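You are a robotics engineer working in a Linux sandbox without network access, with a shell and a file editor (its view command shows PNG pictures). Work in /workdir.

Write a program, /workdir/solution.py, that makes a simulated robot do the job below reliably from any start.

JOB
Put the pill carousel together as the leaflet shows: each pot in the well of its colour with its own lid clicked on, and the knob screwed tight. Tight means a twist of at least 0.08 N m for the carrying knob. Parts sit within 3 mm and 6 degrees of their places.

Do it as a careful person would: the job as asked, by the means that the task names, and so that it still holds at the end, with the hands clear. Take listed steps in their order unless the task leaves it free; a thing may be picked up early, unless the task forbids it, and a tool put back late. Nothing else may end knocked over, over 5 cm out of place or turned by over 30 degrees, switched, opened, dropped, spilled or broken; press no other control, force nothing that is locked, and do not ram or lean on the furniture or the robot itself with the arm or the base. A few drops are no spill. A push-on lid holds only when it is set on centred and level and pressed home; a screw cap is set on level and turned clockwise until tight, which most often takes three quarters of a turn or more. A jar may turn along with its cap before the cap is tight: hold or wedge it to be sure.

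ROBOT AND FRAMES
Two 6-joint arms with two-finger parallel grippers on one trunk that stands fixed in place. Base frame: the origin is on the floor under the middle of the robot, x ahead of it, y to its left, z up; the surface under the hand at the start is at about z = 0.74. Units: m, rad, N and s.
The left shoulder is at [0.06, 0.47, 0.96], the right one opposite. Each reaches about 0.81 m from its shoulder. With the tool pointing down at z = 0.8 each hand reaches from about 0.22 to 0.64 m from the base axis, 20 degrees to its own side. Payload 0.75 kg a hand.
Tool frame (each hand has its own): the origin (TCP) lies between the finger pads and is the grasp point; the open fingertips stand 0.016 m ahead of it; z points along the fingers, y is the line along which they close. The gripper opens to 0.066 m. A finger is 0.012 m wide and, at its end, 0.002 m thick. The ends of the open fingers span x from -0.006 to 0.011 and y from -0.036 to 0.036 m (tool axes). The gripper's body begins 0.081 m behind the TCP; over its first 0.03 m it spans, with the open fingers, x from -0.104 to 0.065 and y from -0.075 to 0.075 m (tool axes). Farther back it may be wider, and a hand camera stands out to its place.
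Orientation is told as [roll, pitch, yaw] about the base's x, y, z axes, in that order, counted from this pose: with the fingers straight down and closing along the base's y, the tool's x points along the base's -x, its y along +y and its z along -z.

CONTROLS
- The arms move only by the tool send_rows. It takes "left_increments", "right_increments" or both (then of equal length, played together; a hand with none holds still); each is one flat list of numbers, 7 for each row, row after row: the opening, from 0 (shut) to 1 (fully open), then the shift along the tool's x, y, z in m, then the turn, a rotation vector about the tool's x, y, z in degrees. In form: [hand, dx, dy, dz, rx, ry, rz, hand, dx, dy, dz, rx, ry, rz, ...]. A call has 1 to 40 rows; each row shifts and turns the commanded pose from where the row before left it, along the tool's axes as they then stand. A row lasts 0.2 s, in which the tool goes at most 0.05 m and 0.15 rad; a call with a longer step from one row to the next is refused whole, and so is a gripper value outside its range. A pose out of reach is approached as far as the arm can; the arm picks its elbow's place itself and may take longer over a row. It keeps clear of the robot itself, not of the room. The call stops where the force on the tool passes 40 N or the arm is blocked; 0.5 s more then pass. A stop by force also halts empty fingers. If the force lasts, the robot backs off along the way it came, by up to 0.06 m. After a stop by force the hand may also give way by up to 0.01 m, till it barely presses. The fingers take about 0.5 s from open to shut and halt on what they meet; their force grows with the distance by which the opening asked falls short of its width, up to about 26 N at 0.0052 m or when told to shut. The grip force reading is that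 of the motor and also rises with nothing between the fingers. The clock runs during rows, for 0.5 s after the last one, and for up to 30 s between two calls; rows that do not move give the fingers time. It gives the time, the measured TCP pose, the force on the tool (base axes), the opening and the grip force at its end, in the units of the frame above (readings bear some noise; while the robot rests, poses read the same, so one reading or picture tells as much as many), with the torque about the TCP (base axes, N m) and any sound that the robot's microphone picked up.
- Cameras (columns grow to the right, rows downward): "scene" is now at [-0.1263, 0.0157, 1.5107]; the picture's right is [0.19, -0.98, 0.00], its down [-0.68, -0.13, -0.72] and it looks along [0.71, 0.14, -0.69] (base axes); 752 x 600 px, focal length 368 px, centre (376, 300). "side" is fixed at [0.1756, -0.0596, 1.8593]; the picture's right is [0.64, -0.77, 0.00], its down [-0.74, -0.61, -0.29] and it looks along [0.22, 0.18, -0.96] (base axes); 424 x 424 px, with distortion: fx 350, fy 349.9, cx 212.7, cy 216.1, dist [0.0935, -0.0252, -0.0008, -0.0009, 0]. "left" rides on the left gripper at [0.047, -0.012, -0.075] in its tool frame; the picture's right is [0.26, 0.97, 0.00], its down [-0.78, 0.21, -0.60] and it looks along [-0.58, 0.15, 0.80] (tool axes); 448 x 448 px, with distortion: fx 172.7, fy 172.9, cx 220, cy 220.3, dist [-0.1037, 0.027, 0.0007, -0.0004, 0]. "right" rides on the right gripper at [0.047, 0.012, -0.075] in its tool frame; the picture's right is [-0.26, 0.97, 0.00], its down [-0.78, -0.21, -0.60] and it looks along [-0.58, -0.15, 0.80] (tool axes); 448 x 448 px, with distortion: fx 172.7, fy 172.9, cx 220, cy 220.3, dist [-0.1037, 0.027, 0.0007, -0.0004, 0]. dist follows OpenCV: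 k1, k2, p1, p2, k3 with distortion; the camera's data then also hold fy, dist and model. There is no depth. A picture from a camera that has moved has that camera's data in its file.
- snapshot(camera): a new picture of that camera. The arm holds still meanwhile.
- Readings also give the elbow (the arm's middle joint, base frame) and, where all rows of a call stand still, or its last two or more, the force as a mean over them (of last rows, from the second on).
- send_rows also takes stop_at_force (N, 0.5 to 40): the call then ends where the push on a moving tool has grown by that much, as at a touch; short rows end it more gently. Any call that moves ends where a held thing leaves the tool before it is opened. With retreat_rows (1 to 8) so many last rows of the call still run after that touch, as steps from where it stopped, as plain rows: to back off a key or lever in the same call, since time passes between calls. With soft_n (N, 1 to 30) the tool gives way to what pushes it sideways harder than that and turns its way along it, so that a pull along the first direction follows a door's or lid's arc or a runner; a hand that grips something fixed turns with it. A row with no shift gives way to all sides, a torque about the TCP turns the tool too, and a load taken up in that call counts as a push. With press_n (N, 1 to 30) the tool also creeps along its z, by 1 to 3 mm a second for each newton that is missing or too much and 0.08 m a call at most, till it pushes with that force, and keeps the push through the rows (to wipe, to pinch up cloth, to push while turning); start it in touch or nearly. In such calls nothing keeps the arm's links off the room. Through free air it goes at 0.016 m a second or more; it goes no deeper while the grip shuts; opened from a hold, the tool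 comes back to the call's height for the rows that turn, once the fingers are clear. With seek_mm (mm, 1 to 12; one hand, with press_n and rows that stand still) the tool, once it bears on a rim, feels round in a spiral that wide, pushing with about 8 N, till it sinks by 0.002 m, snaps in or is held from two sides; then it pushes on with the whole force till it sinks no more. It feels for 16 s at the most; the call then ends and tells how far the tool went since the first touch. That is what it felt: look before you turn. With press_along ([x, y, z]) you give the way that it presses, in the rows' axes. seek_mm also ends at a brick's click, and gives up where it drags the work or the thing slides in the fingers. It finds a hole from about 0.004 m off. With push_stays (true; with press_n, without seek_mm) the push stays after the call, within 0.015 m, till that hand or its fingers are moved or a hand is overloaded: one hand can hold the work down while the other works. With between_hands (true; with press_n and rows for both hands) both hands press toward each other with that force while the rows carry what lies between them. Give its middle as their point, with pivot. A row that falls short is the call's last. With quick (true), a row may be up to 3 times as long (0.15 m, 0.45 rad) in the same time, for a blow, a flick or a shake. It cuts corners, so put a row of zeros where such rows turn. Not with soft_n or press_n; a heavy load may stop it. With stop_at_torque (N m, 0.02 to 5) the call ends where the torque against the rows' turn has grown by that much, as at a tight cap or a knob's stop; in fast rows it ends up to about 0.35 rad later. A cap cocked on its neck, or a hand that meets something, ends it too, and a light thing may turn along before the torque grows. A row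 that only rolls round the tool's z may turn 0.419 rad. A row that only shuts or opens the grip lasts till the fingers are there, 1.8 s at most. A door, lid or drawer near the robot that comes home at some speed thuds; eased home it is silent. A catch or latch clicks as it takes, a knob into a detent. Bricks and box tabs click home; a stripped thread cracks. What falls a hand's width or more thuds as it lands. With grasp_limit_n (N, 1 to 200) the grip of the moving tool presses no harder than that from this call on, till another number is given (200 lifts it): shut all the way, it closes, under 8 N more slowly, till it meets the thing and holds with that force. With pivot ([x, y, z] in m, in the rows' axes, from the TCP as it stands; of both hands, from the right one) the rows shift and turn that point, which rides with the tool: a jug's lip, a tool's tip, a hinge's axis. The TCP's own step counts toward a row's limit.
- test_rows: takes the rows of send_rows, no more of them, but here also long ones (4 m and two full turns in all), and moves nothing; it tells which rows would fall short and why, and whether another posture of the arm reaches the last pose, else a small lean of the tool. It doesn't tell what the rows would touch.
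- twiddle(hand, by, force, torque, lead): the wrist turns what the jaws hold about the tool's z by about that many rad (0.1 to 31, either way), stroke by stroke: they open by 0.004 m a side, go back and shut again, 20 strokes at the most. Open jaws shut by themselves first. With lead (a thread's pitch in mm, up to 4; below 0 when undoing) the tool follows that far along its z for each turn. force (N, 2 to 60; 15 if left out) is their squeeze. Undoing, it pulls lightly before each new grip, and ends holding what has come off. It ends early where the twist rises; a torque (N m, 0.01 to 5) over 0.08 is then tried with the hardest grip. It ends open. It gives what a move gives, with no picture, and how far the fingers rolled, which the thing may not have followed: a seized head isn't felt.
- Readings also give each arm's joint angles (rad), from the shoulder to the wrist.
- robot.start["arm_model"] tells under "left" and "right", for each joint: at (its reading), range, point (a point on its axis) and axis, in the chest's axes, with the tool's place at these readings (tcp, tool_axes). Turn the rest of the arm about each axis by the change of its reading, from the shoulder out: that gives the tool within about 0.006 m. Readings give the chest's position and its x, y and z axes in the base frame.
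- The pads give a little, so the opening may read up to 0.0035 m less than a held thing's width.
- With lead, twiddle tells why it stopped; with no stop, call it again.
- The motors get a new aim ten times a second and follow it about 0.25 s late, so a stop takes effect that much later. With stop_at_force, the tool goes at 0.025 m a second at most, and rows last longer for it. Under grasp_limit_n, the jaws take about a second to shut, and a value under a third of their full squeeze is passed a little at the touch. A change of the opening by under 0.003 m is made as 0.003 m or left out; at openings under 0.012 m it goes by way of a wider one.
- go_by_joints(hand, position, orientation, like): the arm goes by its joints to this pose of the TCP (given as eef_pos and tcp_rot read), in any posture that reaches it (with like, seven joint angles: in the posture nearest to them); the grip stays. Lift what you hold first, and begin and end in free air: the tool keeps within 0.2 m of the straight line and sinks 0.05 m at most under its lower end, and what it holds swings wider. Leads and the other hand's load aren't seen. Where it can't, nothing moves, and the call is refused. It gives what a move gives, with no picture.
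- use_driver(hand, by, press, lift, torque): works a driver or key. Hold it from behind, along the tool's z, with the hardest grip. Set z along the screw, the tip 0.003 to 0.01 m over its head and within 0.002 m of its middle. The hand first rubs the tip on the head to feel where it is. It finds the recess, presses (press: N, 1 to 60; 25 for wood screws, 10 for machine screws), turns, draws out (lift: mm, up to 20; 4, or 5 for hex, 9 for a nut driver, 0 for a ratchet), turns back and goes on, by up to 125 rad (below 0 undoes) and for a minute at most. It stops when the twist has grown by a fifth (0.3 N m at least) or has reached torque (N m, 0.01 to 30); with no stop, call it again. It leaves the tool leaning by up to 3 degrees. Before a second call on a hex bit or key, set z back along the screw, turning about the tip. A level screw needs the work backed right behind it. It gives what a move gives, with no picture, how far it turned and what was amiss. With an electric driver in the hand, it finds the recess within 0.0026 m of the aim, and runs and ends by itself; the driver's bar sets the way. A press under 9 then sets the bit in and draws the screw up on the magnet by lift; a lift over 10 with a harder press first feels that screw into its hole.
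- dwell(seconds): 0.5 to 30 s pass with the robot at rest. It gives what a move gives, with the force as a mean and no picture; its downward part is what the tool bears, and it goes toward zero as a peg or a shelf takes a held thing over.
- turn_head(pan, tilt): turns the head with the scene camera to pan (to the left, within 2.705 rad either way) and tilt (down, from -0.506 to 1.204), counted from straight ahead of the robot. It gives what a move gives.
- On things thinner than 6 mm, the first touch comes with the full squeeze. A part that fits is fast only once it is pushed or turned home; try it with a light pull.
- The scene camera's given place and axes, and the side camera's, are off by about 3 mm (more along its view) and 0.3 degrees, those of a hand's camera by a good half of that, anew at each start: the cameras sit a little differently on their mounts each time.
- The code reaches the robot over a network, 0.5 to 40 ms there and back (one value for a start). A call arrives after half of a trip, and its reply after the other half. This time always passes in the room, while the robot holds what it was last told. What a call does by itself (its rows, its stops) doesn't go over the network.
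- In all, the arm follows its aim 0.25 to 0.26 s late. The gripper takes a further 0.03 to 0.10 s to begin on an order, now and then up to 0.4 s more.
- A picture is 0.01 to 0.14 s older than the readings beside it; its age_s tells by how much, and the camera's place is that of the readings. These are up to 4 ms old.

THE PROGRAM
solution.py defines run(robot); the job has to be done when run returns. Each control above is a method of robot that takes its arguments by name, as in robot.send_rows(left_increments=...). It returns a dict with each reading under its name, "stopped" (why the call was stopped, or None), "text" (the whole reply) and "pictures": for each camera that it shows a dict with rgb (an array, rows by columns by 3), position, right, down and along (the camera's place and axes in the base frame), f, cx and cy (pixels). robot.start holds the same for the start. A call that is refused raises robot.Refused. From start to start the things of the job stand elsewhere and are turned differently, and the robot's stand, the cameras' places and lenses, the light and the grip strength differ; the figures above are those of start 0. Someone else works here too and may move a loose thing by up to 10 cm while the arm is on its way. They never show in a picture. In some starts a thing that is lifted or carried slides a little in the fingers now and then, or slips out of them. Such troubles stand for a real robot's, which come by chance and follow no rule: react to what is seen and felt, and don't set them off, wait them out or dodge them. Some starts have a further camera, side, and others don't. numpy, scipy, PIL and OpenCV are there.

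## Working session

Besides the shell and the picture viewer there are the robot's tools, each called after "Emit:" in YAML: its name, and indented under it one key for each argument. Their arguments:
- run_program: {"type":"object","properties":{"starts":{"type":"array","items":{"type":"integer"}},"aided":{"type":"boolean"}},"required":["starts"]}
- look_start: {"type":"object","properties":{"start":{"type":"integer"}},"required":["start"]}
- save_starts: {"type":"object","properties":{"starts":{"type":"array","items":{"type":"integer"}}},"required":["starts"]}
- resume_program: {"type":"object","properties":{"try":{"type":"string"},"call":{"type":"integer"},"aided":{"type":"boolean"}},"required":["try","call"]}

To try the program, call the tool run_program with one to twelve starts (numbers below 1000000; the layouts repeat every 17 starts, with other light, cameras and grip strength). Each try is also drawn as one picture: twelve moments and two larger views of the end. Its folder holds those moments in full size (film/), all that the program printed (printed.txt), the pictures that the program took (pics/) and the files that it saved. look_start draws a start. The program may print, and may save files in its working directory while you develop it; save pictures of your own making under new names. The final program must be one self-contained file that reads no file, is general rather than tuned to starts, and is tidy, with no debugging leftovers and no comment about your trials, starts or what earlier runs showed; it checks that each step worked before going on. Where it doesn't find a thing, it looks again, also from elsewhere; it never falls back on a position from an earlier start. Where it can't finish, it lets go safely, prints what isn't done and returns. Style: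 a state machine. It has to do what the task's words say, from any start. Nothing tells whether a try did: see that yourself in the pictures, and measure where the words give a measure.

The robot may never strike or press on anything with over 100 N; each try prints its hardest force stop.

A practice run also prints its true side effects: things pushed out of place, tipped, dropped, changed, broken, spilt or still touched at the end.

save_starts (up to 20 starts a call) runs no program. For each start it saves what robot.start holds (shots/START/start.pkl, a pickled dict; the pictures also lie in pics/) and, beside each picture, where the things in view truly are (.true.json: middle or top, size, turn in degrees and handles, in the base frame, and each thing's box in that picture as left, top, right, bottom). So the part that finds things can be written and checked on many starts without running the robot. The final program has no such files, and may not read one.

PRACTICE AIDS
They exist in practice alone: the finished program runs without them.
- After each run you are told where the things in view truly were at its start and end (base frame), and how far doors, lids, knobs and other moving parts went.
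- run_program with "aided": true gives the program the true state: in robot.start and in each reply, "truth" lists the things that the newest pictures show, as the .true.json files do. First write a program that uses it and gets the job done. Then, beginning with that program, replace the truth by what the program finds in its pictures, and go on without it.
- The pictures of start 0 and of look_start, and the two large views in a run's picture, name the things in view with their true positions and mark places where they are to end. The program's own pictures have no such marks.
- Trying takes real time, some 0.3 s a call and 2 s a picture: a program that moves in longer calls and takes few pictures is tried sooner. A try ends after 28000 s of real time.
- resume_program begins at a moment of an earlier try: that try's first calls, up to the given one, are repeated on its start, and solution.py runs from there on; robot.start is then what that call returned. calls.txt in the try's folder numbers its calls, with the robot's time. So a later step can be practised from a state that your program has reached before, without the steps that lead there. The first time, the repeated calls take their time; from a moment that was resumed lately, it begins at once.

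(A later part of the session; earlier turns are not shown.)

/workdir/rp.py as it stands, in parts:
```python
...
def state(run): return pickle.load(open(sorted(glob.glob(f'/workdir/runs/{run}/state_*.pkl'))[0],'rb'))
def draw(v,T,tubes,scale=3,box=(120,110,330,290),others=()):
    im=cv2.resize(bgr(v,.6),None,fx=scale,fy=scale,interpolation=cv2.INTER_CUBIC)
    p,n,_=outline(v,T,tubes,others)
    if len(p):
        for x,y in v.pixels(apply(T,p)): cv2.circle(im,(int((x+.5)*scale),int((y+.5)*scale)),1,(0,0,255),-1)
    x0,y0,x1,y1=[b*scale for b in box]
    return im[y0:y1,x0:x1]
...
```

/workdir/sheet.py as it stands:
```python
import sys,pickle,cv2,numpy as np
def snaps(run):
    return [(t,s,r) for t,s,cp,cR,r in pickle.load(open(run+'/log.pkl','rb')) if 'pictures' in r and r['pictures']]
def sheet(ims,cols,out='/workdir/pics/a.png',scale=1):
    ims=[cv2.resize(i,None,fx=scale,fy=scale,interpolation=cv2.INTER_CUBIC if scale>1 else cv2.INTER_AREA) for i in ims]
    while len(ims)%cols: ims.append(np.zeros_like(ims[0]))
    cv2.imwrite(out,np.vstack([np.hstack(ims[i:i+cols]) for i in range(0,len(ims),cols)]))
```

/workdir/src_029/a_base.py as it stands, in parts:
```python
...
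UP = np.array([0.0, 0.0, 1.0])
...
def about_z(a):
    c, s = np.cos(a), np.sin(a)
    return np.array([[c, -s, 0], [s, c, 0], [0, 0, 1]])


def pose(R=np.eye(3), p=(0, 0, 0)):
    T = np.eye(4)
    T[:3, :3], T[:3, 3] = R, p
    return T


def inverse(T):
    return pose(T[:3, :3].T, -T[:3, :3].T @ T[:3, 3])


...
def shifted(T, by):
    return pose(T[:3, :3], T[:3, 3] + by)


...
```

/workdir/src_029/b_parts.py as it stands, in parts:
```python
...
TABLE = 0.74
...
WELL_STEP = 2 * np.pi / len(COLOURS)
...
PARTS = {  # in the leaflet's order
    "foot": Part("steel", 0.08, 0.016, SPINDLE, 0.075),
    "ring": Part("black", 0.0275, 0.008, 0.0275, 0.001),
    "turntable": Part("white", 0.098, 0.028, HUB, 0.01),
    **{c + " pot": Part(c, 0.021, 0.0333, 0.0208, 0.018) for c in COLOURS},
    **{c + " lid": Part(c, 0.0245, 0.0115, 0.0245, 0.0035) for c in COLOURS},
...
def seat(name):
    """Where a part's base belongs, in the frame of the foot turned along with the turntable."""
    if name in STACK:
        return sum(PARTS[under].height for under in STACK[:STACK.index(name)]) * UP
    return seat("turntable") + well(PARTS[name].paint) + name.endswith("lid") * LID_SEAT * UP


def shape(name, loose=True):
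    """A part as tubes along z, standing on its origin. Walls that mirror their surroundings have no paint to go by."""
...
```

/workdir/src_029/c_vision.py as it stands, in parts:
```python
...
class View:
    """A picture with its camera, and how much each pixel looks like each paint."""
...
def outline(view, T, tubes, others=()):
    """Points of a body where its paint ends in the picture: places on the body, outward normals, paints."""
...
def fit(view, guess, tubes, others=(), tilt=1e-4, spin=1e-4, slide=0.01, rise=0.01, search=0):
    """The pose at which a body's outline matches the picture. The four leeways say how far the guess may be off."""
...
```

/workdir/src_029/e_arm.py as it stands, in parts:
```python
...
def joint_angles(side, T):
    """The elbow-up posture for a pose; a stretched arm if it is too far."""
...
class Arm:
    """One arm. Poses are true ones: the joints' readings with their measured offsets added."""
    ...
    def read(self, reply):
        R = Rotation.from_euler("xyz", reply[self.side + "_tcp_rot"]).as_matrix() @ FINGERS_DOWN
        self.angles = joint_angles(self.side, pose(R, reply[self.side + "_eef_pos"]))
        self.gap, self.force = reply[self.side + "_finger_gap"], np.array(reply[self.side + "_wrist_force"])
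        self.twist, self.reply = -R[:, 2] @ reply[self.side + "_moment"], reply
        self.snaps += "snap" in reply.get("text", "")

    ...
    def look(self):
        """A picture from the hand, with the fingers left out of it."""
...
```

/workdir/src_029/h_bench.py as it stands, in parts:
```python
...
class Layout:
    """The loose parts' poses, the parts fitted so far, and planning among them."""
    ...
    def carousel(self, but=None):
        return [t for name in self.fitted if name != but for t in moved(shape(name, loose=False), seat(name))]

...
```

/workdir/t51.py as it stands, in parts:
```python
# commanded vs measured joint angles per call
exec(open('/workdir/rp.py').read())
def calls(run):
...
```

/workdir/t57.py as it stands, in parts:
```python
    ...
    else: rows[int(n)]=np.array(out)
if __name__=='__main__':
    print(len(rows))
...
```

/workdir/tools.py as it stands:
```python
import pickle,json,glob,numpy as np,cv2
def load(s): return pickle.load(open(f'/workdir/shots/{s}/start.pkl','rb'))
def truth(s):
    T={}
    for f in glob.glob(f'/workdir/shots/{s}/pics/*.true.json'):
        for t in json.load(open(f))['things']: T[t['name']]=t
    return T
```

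View /tmp/last.png

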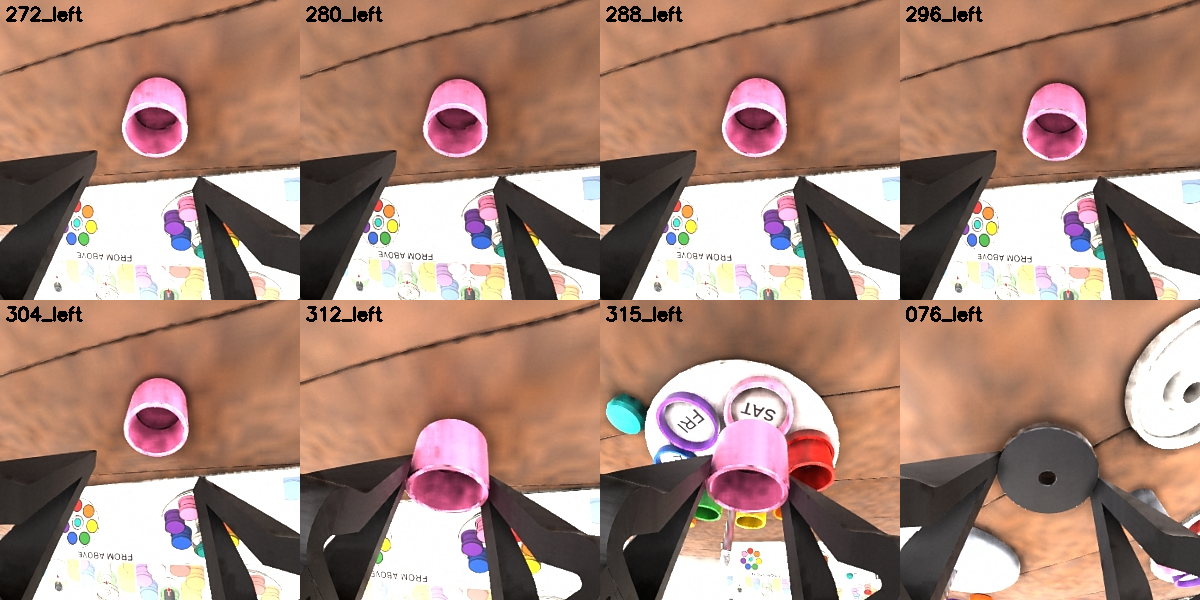

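```bash
cd /workdir && cat rp.py | head -60; cat runs/031_start765005/pics/558_left.json | head -c 600; cat src/f_calib.py
```

```text
exec(open('/workdir/dv.py').read())
import collections
def entries(run):
    L=log(run);pic=None
    for t,k in L:
        if t=='snapshot': pic=list(k['reply']['pictures'].values())[0];tr=k['reply'].get('truth')
        if t in('locate','hold'):
            tr2=tr.get('things') if isinstance(tr,dict) else tr
            k['truth']={nm(x['name']):x for x in tr2 or []}
            yield t,k,pic
def view_of(k,pic,st):
    a=Arm.__new__(Arm);a.__dict__.update([x for x in st['arms'] if x['side']==k['side']][0]);a.gap=k['gap']
    class R:
        def snapshot(s,camera): return {'pictures':{camera:pic}}
    a.robot=R();T=k['cam']@inverse(a.mount);a.angles=joint_angles(a.side,T)-a.offsets
    v=a.look();v.T=k['cam'];return v
def state(run): return pickle.load(open(sorted(glob.glob(f'/workdir/runs/{run}/state_*.pkl'))[0],'rb'))
def draw(v,T,tubes,scale=3,box=(120,110,330,290),others=()):
    im=cv2.resize(bgr(v,.6),None,fx=scale,fy=scale,interpolation=cv2.INTER_CUBIC)
    p,n,_=outline(v,T,tubes,others)
    if len(p):
        for x,y in v.pixels(apply(T,p)): cv2.circle(im,(int((x+.5)*scale),int((y+.5)*scale)),1,(0,0,255),-1)
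    x0,y0,x1,y1=[b*scale for b in box]
    return im[y0:y1,x0:x1]
def bench_of(path):
    b=Bench.__new__(Bench); b.arms=[Arm.__new__(Arm),Arm.__new__(Arm)]
    d=pickle.load(open(path,'rb'))
    for a,s in zip(b.arms,d.pop('arms')): a.__dict__.update(s)
    h=d.pop('hand'); b.hand=None if h is None else b.arms[h]
    b.__dict__.update(d); b.fixtures=[Tube(*t) for t in b.fixtures]; return b
def states(run): return sorted(glob.glob(f'/workdir/runs/{run}/state_*.pkl'))
{"position": [0.3573, 0.1493, 0.9737], "right": [0.4767, 0.8771, -0.0588], "down": [0.6575, -0.3113, 0.6861], "along": [0.5835, -0.3657, -0.7251], "f": 172.7, "cx": 220.0, "cy": 220.3, "fy": 172.9, "dist": [-0.1037, 0.027, 0.0007, -0.0004, 0], "model": "radial", "age_s": 0.032}# ---------------------------------------------------------------- calibration


def place_hand_camera(arm, views):
    """Correct where the camera sits on its hand, from the edges of the open fingers in its pictures."""
    ends = FINGER_EDGES[:, ::arm.mirror[1]] * arm.mirror
    points = np.linspace(ends[:, 0], ends[:, 1], 25, axis=1).reshape(-1, 3)
    tangents = np.repeat(ends[:, 1] - ends[:, 0], 25, 0) * 20
    for reach in (10, 5, 3):
        rows, offsets = [], []
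        for view in views:
            view.T = arm.mount
            normals, steps = view.normals(points, tangents), np.arange(-reach - 2, reach + 2.1, 0.5)
            light = sample(view.light, view.pixels(points)[:, None] + steps[:, None] * normals[:, None])
            offset, merit = peaks(steps[4:-4], np.exp(light[:, 6:-2]) - np.exp(light[:, 2:-6]),
                                  (light[:, 8:] - light[:, :-8]) * np.exp(-0.3 * (steps[4:-4] / reach) ** 2))
            rows.append(-view.gradients(points, normals)[merit > 0.15])
            offsets.append(offset[merit > 0.15])
        rows, offsets = np.vstack(rows), np.concatenate(offsets)
        shift = least_squares(lambda d: np.r_[rows @ d - offsets, 100 * d], np.zeros(3), loss="cauchy", f_scale=reach / 4).x
        arm.mount = shifted(arm.mount, shift)


def calibrate(head, shots, at):
    """Make all pictures agree on where the parts lie, by the arms' joint offsets and the head camera's place.

    Each shot is an arm, its joint readings and its picture."""
    names, given = list(at), head.T
    views, part = [head] + [view for _, _, view in shots], {"left": slice(0, 6), "right": slice(6, 12)}
    leeway = np.r_[np.full(12, 0.04), np.full(3, 0.008), np.full(3, 0.006), np.full(2 * len(names), 0.05)]
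    start = x = np.r_[np.zeros(18), np.ravel([at[name][:2, 3] for name in names])]

    def cameras(x):
        return np.array([pose(turn(x[12:15]) @ given[:3, :3], given[:3, 3] + x[15:18])]
                        + [tool_pose(arm.side, angles + x[part[arm.side]]) @ arm.mount for arm, angles, _ in shots])

    def spots(x):
        return np.c_[x[18:].reshape(-1, 2), np.full(len(names), TABLE)]

    def misses(x):
        T = cameras(x)[camera]
        local = np.einsum("nji,nj->ni", T[:, :3, :3], spots(x)[thing] - T[:, :3, 3])
        return np.r_[2 * np.arcsinh(np.einsum("nij,nj->ni", weight, local - seen).ravel() / 2), (x - start) / leeway]

    for search in (40, 12, 0):
        sightings = []
        for (i, (view, T)), (j, name) in itertools.product(enumerate(zip(views, cameras(x))), enumerate(names)):
            view.T = T
            if not view.sees(at[name][None, :3, 3])[0]:
                continue
            found = fit(view, at[name], shape(name), spin=0.1, slide=0.03, rise=0.03, search=search if i else 0)
            if found.quality > 0.6:
                ray = found.T[:3, 3] - view.eye
                spread = (np.linalg.inv(found.information[3:, 3:] + 100 * np.eye(3)) + 0.02 ** 2 * np.outer(ray, ray)
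                          + (0.0003 ** 2 + (0.001 * length(ray)) ** 2) * np.eye(3))
                sightings.append((i, j, ray @ T[:3, :3], np.linalg.inv(np.linalg.cholesky(spread)) @ T[:3, :3]))
        if len(sightings) < 10:
            raise Setback("too few parts were seen to measure the arms by")
        camera, thing, seen, weight = map(np.array, zip(*sightings))
        x = least_squares(misses, x, x_scale=leeway, max_nfev=40).x
        for name, spot in zip(names, spots(x)):
            at[name] = pose(at[name][:3, :3], spot)
    head.T = cameras(x)[0]
    for arm, _, _ in shots:
        arm.offsets = x[part[arm.side]]
```

```bash
cd /workdir && cat dv.py | head -30; cat > t58.py <<'E'
exec(open('/workdir/rp.py').read())
import json
def load(run,n,cast=None,gap=0.06):
    j=json.load(open(f'/workdir/runs/{run}/pics/{n}.json')); j['rgb']=cv2.imread(f'/workdir/runs/{run}/pics/{n}.png')[...,::-1]
    side=n.split('_')[1]
    class R:
        start=None
        def snapshot(s,camera): return {'pictures':{camera:j}}
    st=state('029_start850005'); a=Arm.__new__(Arm);a.__dict__.update([x for x in st['arms'] if x['side']==side][0]);a.gap=gap
    a.robot=R();a.cast=cast;C=View(j).T;a.angles=joint_angles(a.side,C@inverse(a.mount))
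    return a.look()
RUN='031_start765005'
def cases():
    cast=np.median([load(RUN,n).cast for n in ('012_left','014_left','017_left','019_left','022_left')],0)
    out=[]
    for n in ('272_left','280_left','288_left','296_left','304_left'):
        v=load(RUN,n,cast); T=pose(p=(0.646,0.184,TABLE))
        for _ in range(3): f=fit(v,T,shape('pink pot'),slide=.02,rise=.002,tilt=.003,search=24); T=shifted(f.T,(TABLE-f.T[2,3])*UP)
        out.append((n,v,f,shape('pink pot'),()))
    L=Layout([]); L.fitted=list(PARTS)[:list(PARTS).index('dish')]
    for n in ('547_left','552_left','558_left','560_left'):
        v=load(RUN,n,cast,0.058 if n<'555' else 0.066)
        if n=='558_left': L.fitted.append('dish')
        T=pose(about_z(np.radians(-168-90)-3*WELL_STEP),(0.408,0.119,TABLE))
        others=[(pose(p=T[:3,3]+0.146*UP),shape('dish'))] if n<'555' else []
        for _ in range(3): f=fit(v,T,L.carousel(),others,slide=.02,rise=.002,tilt=.01,spin=.1,search=24); T=f.T
        out.append((n,v,f,L.carousel(),others))
        if n>'555':
            rest=[(T,L.carousel(but='dish'))]
            f=fit(v,T@pose(p=seat('dish')),shape('dish',loose=False),rest,tilt=0.02,slide=0.002,rise=0.003,search=6)
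            out.append((n+' dish',v,f,shape('dish',loose=False),rest))
    return cast,out
if __name__=='__main__':
    cast,out=cases(); print(cast); tiles=[]
    for n,v,f,tubes,others in out:
        print(n,'q %.2f'%f.quality,f.T[:3,3]*1e3,len(outline(v,f.T,tubes,others)[0]))
    for n,v,f,tubes,others in [out[0],out[5],out[8],out[10]]:
        tiles.append(draw(v,f.T,tubes,2,(120,10,330,230),others))
    v=out[0][1]; s=np.dstack([v.share['purple'],v.share['grey'],v.share['pink']])[10:230,120:330]
    v=out[7][1]; s2=np.dstack([v.share['yellow'],v.share['grey'],v.share['orange']])[10:230,120:330]
    tiles+= [cv2.resize(np.uint8(255*x),None,fx=2,fy=2,interpolation=0) for x in (s,s2)]
    cv2.imwrite('/tmp/last.png',np.vstack([np.hstack(tiles[:3]),np.hstack(tiles[3:])]))
E
python3 t58.py
```

```text
import glob,pickle,sys,time
for f in sorted(glob.glob('/workdir/src/[a-z]_*.py')): exec(open(f).read())
from tools import *
from sheet import sheet
np.set_printoptions(suppress=True,linewidth=200,precision=1)
NM={'carousel foot':'foot','glide ring':'ring','carousel turntable':'turntable','dose dish':'dish'}
def nm(n): return NM.get(n,n.replace(' pill pot',' pot').replace(' pot lid',' lid'))
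def log(run): return pickle.load(open(f'/workdir/runs/{run}/log.pkl','rb'))
def bgr(v,g=.75): return np.ascontiguousarray((255*(np.asarray(v.rgb if hasattr(v,'rgb') else v['rgb'])[...,::-1]/255.)**g).astype(np.uint8))
def pics(L,cam): return [k['reply']['pictures'][cam] for t,k in L if t=='snapshot' and cam in k['reply']['pictures']]
[ 0.2 -0.1]
272_left q 0.52 [649.7 192.2 734.8] 91
280_left q 0.61 [649.5 192.4 735.2] 88
288_left q 0.50 [649.4 191.8 735. ] 89
296_left q 0.53 [649.7 191.4 735.6] 89
304_left q 0.62 [649.  192.  735.9] 90
547_left q 0.42 [408.4 124.6 742.4] 307
552_left q 0.49 [408.3 124.8 740.4] 307
558_left q 0.53 [409.2 124.  742.5] 422
558_left dish q 0.77 [412.5 122.4 822.5] 32
560_left q 0.55 [410.1 124.1 741.8] 407
560_left dish q 0.80 [413.9 121.7 821. ] 35
```

View /tmp/last.png

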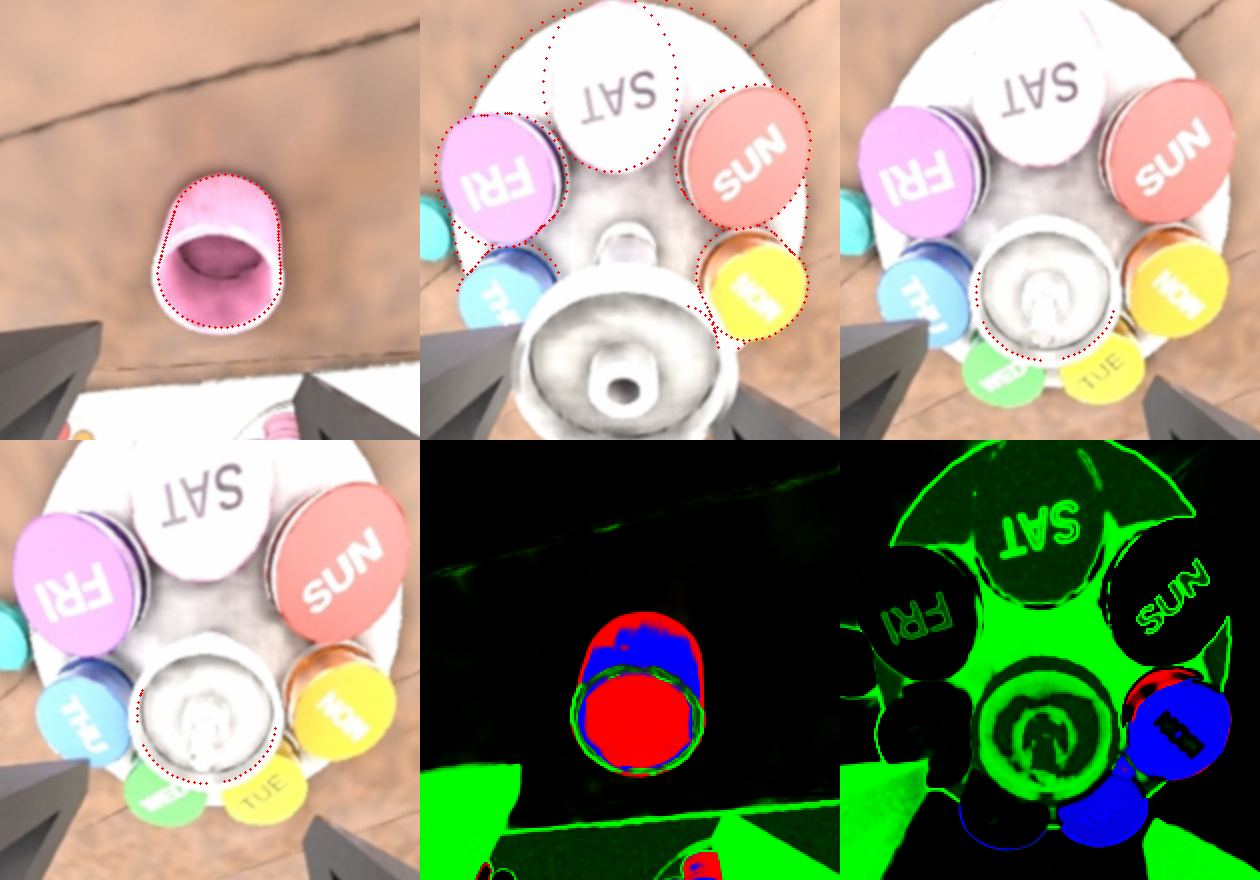

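```bash
cd /workdir && cmp solution.py sol_030.py && diff -r src src_029 && echo same && cat src/c_vision.py
```

```text
same
# ---------------------------------------------------------------- pictures

# Colours as log(red / green), log(blue / green): hue in degrees, least and greatest saturation.
PALETTE = {
    "wood": (-35, 0.45, 0.75), "grey": (130, 0.0, 0.2), "red": (-6, 1.0, 2.6), "orange": (-53, 1.1, 2.6),
    "yellow": (-83, 0.8, 3.0), "green": (-133, 0.7, 2.4), "teal": (181, 0.7, 2.4), "blue": (127, 0.85, 2.2),
    "purple": (57, 0.9, 2.3), "pink": (26, 0.5, 1.5),
}
WOOD = np.array([0.45, -0.31])
GREYS = ("black", "steel", "white", "mirror")
Fit = namedtuple("Fit", "T quality information")


def sample(image, px):
    grid = np.asarray(px, np.float32).reshape(-1, px.shape[-2], 2)
    rows = [cv2.remap(image, g[..., 0], g[..., 1], cv2.INTER_LINEAR, borderMode=cv2.BORDER_REPLICATE)
            for g in np.array_split(grid, 1 + len(grid) // 30000)]
    return np.concatenate(rows).reshape(px.shape[:-1] + image.shape[2:])


def tints(rgb, cast=np.zeros(2)):
    """Colours as the palette has them: without the camera's cast and its squeezing of bright tones."""
    rgb = rgb * np.float32(np.exp(-0.36 * np.insert(cast, 1, 0)))
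    logs = np.log((rgb + 8) / (320 - rgb.clip(0, 280)))
    return logs[..., ::2] - logs[..., 1:2] - np.float32(cast / 2)


class View:
    """A picture with its camera, and how much each pixel looks like each paint."""

    def __init__(self, picture, T=None):
        u, _, v = np.linalg.svd(np.column_stack([picture["right"], picture["down"], picture["along"]]))
        self.T = pose(u @ v, picture["position"]) if T is None else T
        self.focal = np.array([picture["f"], picture.get("fy", picture["f"])])
        self.centre = np.array([picture["cx"], picture["cy"]])
        self.distortion = np.array(picture.get("dist", np.zeros(5)), float)
        self.rgb = cv2.GaussianBlur(np.asarray(picture["rgb"], np.float32), (0, 0), 0.7)
        self.size = np.array(self.rgb.shape[1::-1])
        self.hidden = np.zeros(self.rgb.shape[:2], np.uint8)
        self.light = np.log(self.rgb + 8).mean(-1)
        self.cast, self.table_light, self.share = np.zeros(2), 4.4, {}

    @property
    def eye(self):
        return self.T[:3, 3]

    def balance(self, cast=None):
        """Take colour cast and brightness from the table top, and sort the pixels by paint."""
        u, v = self.pixels(MIDDLE[self.sees(MIDDLE)]).astype(int).T
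        casts = tints(self.rgb[v, u]) - WOOD
        for spread in (np.inf, 0.25, 0.15):
            wood = length(casts - self.cast) < spread
            if wood.sum() > 100:
                self.cast = np.median(casts[wood], 0)
                self.table_light = np.median(self.light[v, u][wood])
            if cast is not None:
                self.cast = cast
        tint, weights = tints(self.rgb, self.cast), {}
        for paint, (hue, least, most) in PALETTE.items():
            c, s = np.float32(heading(np.radians(hue))[:2])
            along, across = tint[..., 0] * c + tint[..., 1] * s, tint[..., 1] * c - tint[..., 0] * s
            nearest = np.clip(along, least, most)
            weights[paint] = (0.3 + ((along - nearest) / 0.15) ** 2 + (across / (0.1 + 0.1 * nearest)) ** 2) ** -2
        weights["wood"] *= np.exp(-(np.maximum(self.light - self.table_light - 0.35, 0) / 0.12) ** 2)
        total = sum(weights.values())
        self.share = {paint: np.float32(w / total) for paint, w in weights.items()}
        self.share.update({paint: self.share["grey"] for paint in GREYS})
        disc = cv2.getStructuringElement(cv2.MORPH_ELLIPSE, (21, 21))
        for paint, standing_out, full in (("hole", cv2.MORPH_BLACKHAT, 0.3), ("gleam", cv2.MORPH_TOPHAT, 0.2)):
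            self.share[paint] = np.clip((cv2.morphologyEx(self.light, standing_out, disc) - 0.08) / full, 0, 1)
        return self

    def pixels(self, points):
        local = apply(inverse(self.T), points)
        x = np.clip(local[..., :2] / np.maximum(local[..., 2:], 1e-3), -3, 3)
        r2, xy = (x * x).sum(-1, keepdims=True), x[..., :1] * x[..., 1:]
        k1, k2, p1, p2, k3 = self.distortion
        bent = x * (1 + r2 * (k1 + r2 * (k2 + r2 * k3))) + 2 * xy * [p1, p2] + (r2 + 2 * x * x) * [p2, p1]
        return self.centre + self.focal * bent

    def rays(self, px):
        K = np.array([[self.focal[0], 0, self.centre[0]], [0, self.focal[1], self.centre[1]], [0, 0, 1]])
        x = cv2.undistortPointsIter(np.asarray(px, float).reshape(-1, 1, 2), K, self.distortion, None, None,
                                    (3, 12, 1e-7))[:, 0]
        rays = np.c_[x, np.ones(len(x))] @ self.T[:3, :3].T
        return rays / length(rays)[:, None]

    def sees(self, points):
        px = self.pixels(points)
        ok = (px > 4).all(-1) & (px < self.size - 5).all(-1) & (apply(inverse(self.T), points)[..., 2] > 0.01)
        u, v = px[ok].astype(int).T
        ok[ok] = self.hidden[v, u] == 0
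        return ok

    def shares(self, paints, px):
        out = np.zeros(px.shape[:-1], np.float32)
        for paint in set(paints):
            out[paints == paint] = sample(self.share[paint], px[paints == paint])
        return out

    def normals(self, points, tangents):
        along = self.pixels(points + 1e-4 * tangents) - self.pixels(points)
        return along[:, ::-1] * [1, -1] / (length(along)[:, None] + 1e-12)

    def gradients(self, points, normals):
        """How far each point's image moves along its normal, in pixels for each metre that it is shifted."""
        px = self.pixels(points)
        return np.stack([((self.pixels(points + d) - px) * normals).sum(1) for d in 1e-5 * np.eye(3)], 1) * 1e5


def first_hit(view, px, bodies):
    """For each pixel the number of the nearest tube that it shows, or -1."""
    rays = view.rays(px)
    nearest, who, number = np.full(len(rays), np.inf), np.full(len(rays), -1), 0
    for T, tubes in bodies:
        eye, d = apply(inverse(T), view.eye), rays @ T[:3, :3]
        a = (d[:, :2] ** 2).sum(1) + 1e-12
        for t in tubes:
            o = eye - (t.x, t.y, 0)
            b, c, hits = d[:, :2] @ o[:2], o[:2] @ o[:2], []
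            for z in (t.z0, t.z1):
                far = (z - o[2]) / (d[:, 2] + 1e-12)
                r2 = c + far * (2 * b + far * a)
                hits.append((far, (r2 < t.r ** 2) & (r2 >= t.bore ** 2)))
            for r, sign in ((t.r, -1), (t.bore, 1)):
                square = b * b - a * (c - r * r)
                far = (sign * np.sqrt(np.maximum(square, 0)) - b) / a
                z = o[2] + far * d[:, 2]
                hits.append((far, (square > 0) & (z > t.z0) & (z < t.z1)))
            for far, ok in hits:
                ok &= (far > 0) & (far < nearest)
                nearest[ok], who[ok] = far[ok], number
            number += 1
    return who


def outline(view, T, tubes, others=()):
    """Points of a body where its paint ends in the picture: places on the body, outward normals, paints."""
    eye, points, tangents, owners = apply(inverse(T), view.eye), [], [], []
    for i, t in enumerate(tubes):
        axis = np.array([t.x, t.y, 0])
        e = eye - axis
        scale = view.focal[0] / length(e - t.z1 * UP)
        if t.paint == "mirror" or t.paint == "hole" and t.r * scale < 4:
            continue
        angles = np.linspace(0, 2 * np.pi, int(np.clip(2 * t.r * scale, 20, 120)), endpoint=False)
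        for r, z in itertools.product((t.r, t.bore) if t.bore else (t.r,), (t.z0, t.z1)):
            points.append(axis + r * heading(angles) + z * UP)
            tangents.append(heading(angles + np.pi / 2))
        count = int((t.z1 - t.z0) * scale / 3)
        if length(e[:2]) > t.r and count:
            heights = t.z0 + (t.z1 - t.z0) * (np.arange(count)[:, None] + 0.5) / count
            for sign in (-1, 1):
                points.append(axis + t.r * heading(bearing(e) + sign * np.arccos(t.r / length(e[:2]))) + heights * UP)
                tangents.append(np.tile(UP, (count, 1)))
        owners += [i] * (sum(map(len, points)) - len(owners))
    points, tangents, owners = np.vstack(points), np.vstack(tangents), np.array(owners)
    seen = view.sees(apply(T, points))
    points, tangents, owners = points[seen], tangents[seen], owners[seen]
    if not len(points):
        return points, points[:, :2], owners
    px, normals = view.pixels(apply(T, points)), view.normals(apply(T, points), tangents @ T[:3, :3].T)
    bodies = [(T, tubes), *others]
    paints = np.array(["grey" if t.paint in GREYS else t.paint for _, ts in bodies for t in ts] + ["none"])
    hits = first_hit(view, np.vstack([px + k * normals for k in (-2, -0.15, 0.15, 2)]), bodies).reshape(4, -1)
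    same = paints[hits] == paints[owners]
    forward = (hits[1] == owners) & same[0] & ~same[2] & ~same[3]
    backward = (hits[2] == owners) & same[3] & ~same[1] & ~same[0]
    normals[backward] *= -1
    keep = forward | backward
    return points[keep], normals[keep], paints[owners[keep]]


def peaks(steps, strength, merit):
    """Along each row the place of the peak of strength that has most merit, and that merit."""
    top = np.zeros(strength.shape, bool)
    top[:, 1:-1] = (strength[:, 1:-1] >= strength[:, :-2]) & (strength[:, 1:-1] > strength[:, 2:])
    merit = merit * top
    rows, k = np.arange(len(merit)), merit.argmax(1).clip(1, len(steps) - 2)
    a, b, c = strength[rows, k - 1], strength[rows, k], strength[rows, k + 1]
    return steps[k] + 0.25 * np.clip((a - c) / np.minimum(a - 2 * b + c, -1e-6), -1, 1), merit[rows, k]


def find_edges(view, px, normals, paints, reach):
    steps = np.arange(-reach - 3, reach + 3.1, 0.5)
    lines = px[:, None] + steps[:, None] * normals[:, None]
    rgb, share = sample(view.rgb, lines), view.shares(paints, lines)
    contrast, steps = length(rgb[:, 7:-5] - rgb[:, 5:-7]), steps[6:-6]
    ends = np.maximum(share[:, 3:-9], share[:, 1:-11]) * (1 - np.minimum(share[:, 9:-3], share[:, 11:-1]))
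    offset, merit = peaks(steps, contrast, ends * contrast / (contrast + 8) * np.exp(-0.5 * (steps / reach) ** 2))
    return px + offset[:, None] * normals, merit > 0.12


def fit(view, guess, tubes, others=(), tilt=1e-4, spin=1e-4, slide=0.01, rise=0.01, search=0):
    """The pose at which a body's outline matches the picture. The four leeways say how far the guess may be off."""
    T, lost = guess.copy(), Fit(guess, 0.0, np.zeros((6, 6)))
    if search:
        points, normals, paints = outline(view, T, tubes, others)
        if len(points) < 8:
            return lost
        steps = np.arange(-search, search + 1, 2)
        shifts = np.array(list(itertools.product(steps, steps)))
        px, out = view.pixels(apply(T, points))[:, None] + shifts, 2.5 * normals[:, None]
        match = (view.shares(paints, px - out) * (1 - view.shares(paints, px + out))).mean(0)
        best = shifts[np.argmax(match * np.exp(-0.15 * (length(shifts) / search) ** 2))]
        middle = apply(T, points).mean(0)
        before, after = view.rays(view.pixels(middle) + np.array([(0, 0), best]))
        T[:3, 3] += (after - before) * length(middle - view.eye)
    prior = np.diag(np.array([tilt, tilt, spin, slide, slide, rise]) ** -2.0)
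    for reach, slack in ((8, 4), (6, 2.5), (4, 1.2), (3, 0.7), (2.5, 0.6)):
        points, normals, paints = outline(view, T, tubes, others)
        if len(points) < 8:
            return lost
        edges, found = find_edges(view, view.pixels(apply(T, points)), normals, paints, reach)
        for _ in range(4):
            world = apply(T, points)
            miss = ((edges - view.pixels(world)) * normals).sum(1)
            gradients = view.gradients(world, normals)
            J = np.c_[np.cross(world - T[:3, 3], gradients), gradients]
            weights = 4 * min(1, 60 / len(points)) * found / (1 + (miss / slack) ** 2)
            drift = np.r_[turn_vector(T[:3, :3] @ guess[:3, :3].T), T[:3, 3] - guess[:3, 3]]
            information = J.T @ (J * weights[:, None])
            step = np.linalg.solve(information + prior, J.T @ (weights * miss) - prior @ drift)
            T = pose(turn(step[:3]) @ T[:3, :3], T[:3, 3] + step[3:])
    return Fit(T, float(np.mean(found & (abs(miss) < 1.2))), information)
```

```bash
cd /workdir && cat t58.py && cat rp.py && cat t57.py && cat ed.py && wc -l src/*
```

```text
exec(open('/workdir/rp.py').read())
import json
def load(run,n,cast=None,gap=0.06):
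    j=json.load(open(f'/workdir/runs/{run}/pics/{n}.json')); j['rgb']=cv2.imread(f'/workdir/runs/{run}/pics/{n}.png')[...,::-1]
    side=n.split('_')[1]
    class R:
        start=None
        def snapshot(s,camera): return {'pictures':{camera:j}}
    st=state('029_start850005'); a=Arm.__new__(Arm);a.__dict__.update([x for x in st['arms'] if x['side']==side][0]);a.gap=gap
    a.robot=R();a.cast=cast;C=View(j).T;a.angles=joint_angles(a.side,C@inverse(a.mount))
    return a.look()
RUN='031_start765005'
def cases():
    cast=np.median([load(RUN,n).cast for n in ('012_left','014_left','017_left','019_left','022_left')],0)
    out=[]
    for n in ('272_left','280_left','288_left','296_left','304_left'):
        v=load(RUN,n,cast); T=pose(p=(0.646,0.184,TABLE))
        for _ in range(3): f=fit(v,T,shape('pink pot'),slide=.02,rise=.002,tilt=.003,search=24); T=shifted(f.T,(TABLE-f.T[2,3])*UP)
        out.append((n,v,f,shape('pink pot'),()))
    L=Layout([]); L.fitted=list(PARTS)[:list(PARTS).index('dish')]
    for n in ('547_left','552_left','558_left','560_left'):
        v=load(RUN,n,cast,0.058 if n<'555' else 0.066)
        if n=='558_left': L.fitted.append('dish')
        T=pose(about_z(np.radians(-168-90)-3*WELL_STEP),(0.408,0.119,TABLE))
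        others=[(pose(p=T[:3,3]+0.146*UP),shape('dish'))] if n<'555' else []
        for _ in range(3): f=fit(v,T,L.carousel(),others,slide=.02,rise=.002,tilt=.01,spin=.1,search=24); T=f.T
        out.append((n,v,f,L.carousel(),others))
        if n>'555':
            rest=[(T,L.carousel(but='dish'))]
            f=fit(v,T@pose(p=seat('dish')),shape('dish',loose=False),rest,tilt=0.02,slide=0.002,rise=0.003,search=6)
            out.append((n+' dish',v,f,shape('dish',loose=False),rest))
    return cast,out
if __name__=='__main__':
    cast,out=cases(); print(cast); tiles=[]
    for n,v,f,tubes,others in out:
        print(n,'q %.2f'%f.quality,f.T[:3,3]*1e3,len(outline(v,f.T,tubes,others)[0]))
    for n,v,f,tubes,others in [out[0],out[5],out[8],out[10]]:
        tiles.append(draw(v,f.T,tubes,2,(120,10,330,230),others))
    v=out[0][1]; s=np.dstack([v.share['purple'],v.share['grey'],v.share['pink']])[10:230,120:330]
    v=out[7][1]; s2=np.dstack([v.share['yellow'],v.share['grey'],v.share['orange']])[10:230,120:330]
    tiles+= [cv2.resize(np.uint8(255*x),None,fx=2,fy=2,interpolation=0) for x in (s,s2)]
    cv2.imwrite('/tmp/last.png',np.vstack([np.hstack(tiles[:3]),np.hstack(tiles[3:])]))
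exec(open('/workdir/dv.py').read())
import collections
def entries(run):
    L=log(run);pic=None
    for t,k in L:
        if t=='snapshot': pic=list(k['reply']['pictures'].values())[0];tr=k['reply'].get('truth')
        if t in('locate','hold'):
            tr2=tr.get('things') if isinstance(tr,dict) else tr
            k['truth']={nm(x['name']):x for x in tr2 or []}
            yield t,k,pic
def view_of(k,pic,st):
    a=Arm.__new__(Arm);a.__dict__.update([x for x in st['arms'] if x['side']==k['side']][0]);a.gap=k['gap']
    class R:
        def snapshot(s,camera): return {'pictures':{camera:pic}}
    a.robot=R();T=k['cam']@inverse(a.mount);a.angles=joint_angles(a.side,T)-a.offsets
    v=a.look();v.T=k['cam'];return v
def state(run): return pickle.load(open(sorted(glob.glob(f'/workdir/runs/{run}/state_*.pkl'))[0],'rb'))
def draw(v,T,tubes,scale=3,box=(120,110,330,290),others=()):
    im=cv2.resize(bgr(v,.6),None,fx=scale,fy=scale,interpolation=cv2.INTER_CUBIC)
    p,n,_=outline(v,T,tubes,others)
    if len(p):
        for x,y in v.pixels(apply(T,p)): cv2.circle(im,(int((x+.5)*scale),int((y+.5)*scale)),1,(0,0,255),-1)
    x0,y0,x1,y1=[b*scale for b in box]
    return im[y0:y1,x0:x1]
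def bench_of(path):
    b=Bench.__new__(Bench); b.arms=[Arm.__new__(Arm),Arm.__new__(Arm)]
    d=pickle.load(open(path,'rb'))
    for a,s in zip(b.arms,d.pop('arms')): a.__dict__.update(s)
    h=d.pop('hand'); b.hand=None if h is None else b.arms[h]
    b.__dict__.update(d); b.fixtures=[Tube(*t) for t in b.fixtures]; return b
def states(run): return sorted(glob.glob(f'/workdir/runs/{run}/state_*.pkl'))
# table brightness in the hand cameras' start pictures
import glob,cv2,numpy as np,sys,os
rows={}
for d in sorted(glob.glob('runs/0*_start*'))+sorted(glob.glob('shots/*')):
    n=d.split('start')[-1].split('/')[-1]
    if not n.isdigit(): continue
    out=[]
    for c in ('left','right','scene'):
        f=glob.glob(d+f'/pics/000_{c}.png')
        if not f: break
        im=cv2.imread(f[0])[...,::-1].astype(float)
        if c=='scene': im=im[250:450,200:560]
        else: im=im[60:330,60:390]
        p=im.reshape(-1,3); w=p[(p[:,0]>p[:,2]*1.25)&(p[:,0]>50)&(p[:,0]>p[:,1])]
        out.append(np.median(w,0) if len(w)>200 else np.zeros(3))
    else: rows[int(n)]=np.array(out)
if __name__=='__main__':
    print(len(rows))
    for k,c in enumerate(('left','right','scene')):
        v=sorted((r[k,:2].mean(),n) for n,r in rows.items() if r[k,0]>0)
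        print(c,'quantiles',np.percentile([a for a,_ in v],[0,2,10,50,90,98,100]).round(), 'dark',[(n,int(a)) for a,n in v[:5]],'bright',[(n,int(a)) for a,n in v[-9:]])
def rep(p,old,new,cnt=1):
    s=open('/workdir/src/'+p).read()
    assert s.count(old)==cnt,(p,old,s.count(old))
    open('/workdir/src/'+p,'w').write(s.replace(old,new))
   98 src/a_base.py
   64 src/b_parts.py
  227 src/c_vision.py
  121 src/d_survey.py
   61 src/dev.py
  205 src/e_arm.py
   65 src/f_calib.py
   72 src/g_room.py
  211 src/h_bench.py
  411 src/i_hands.py
  287 src/j_job.py
  126 src/vis0.py
 1948 total
```

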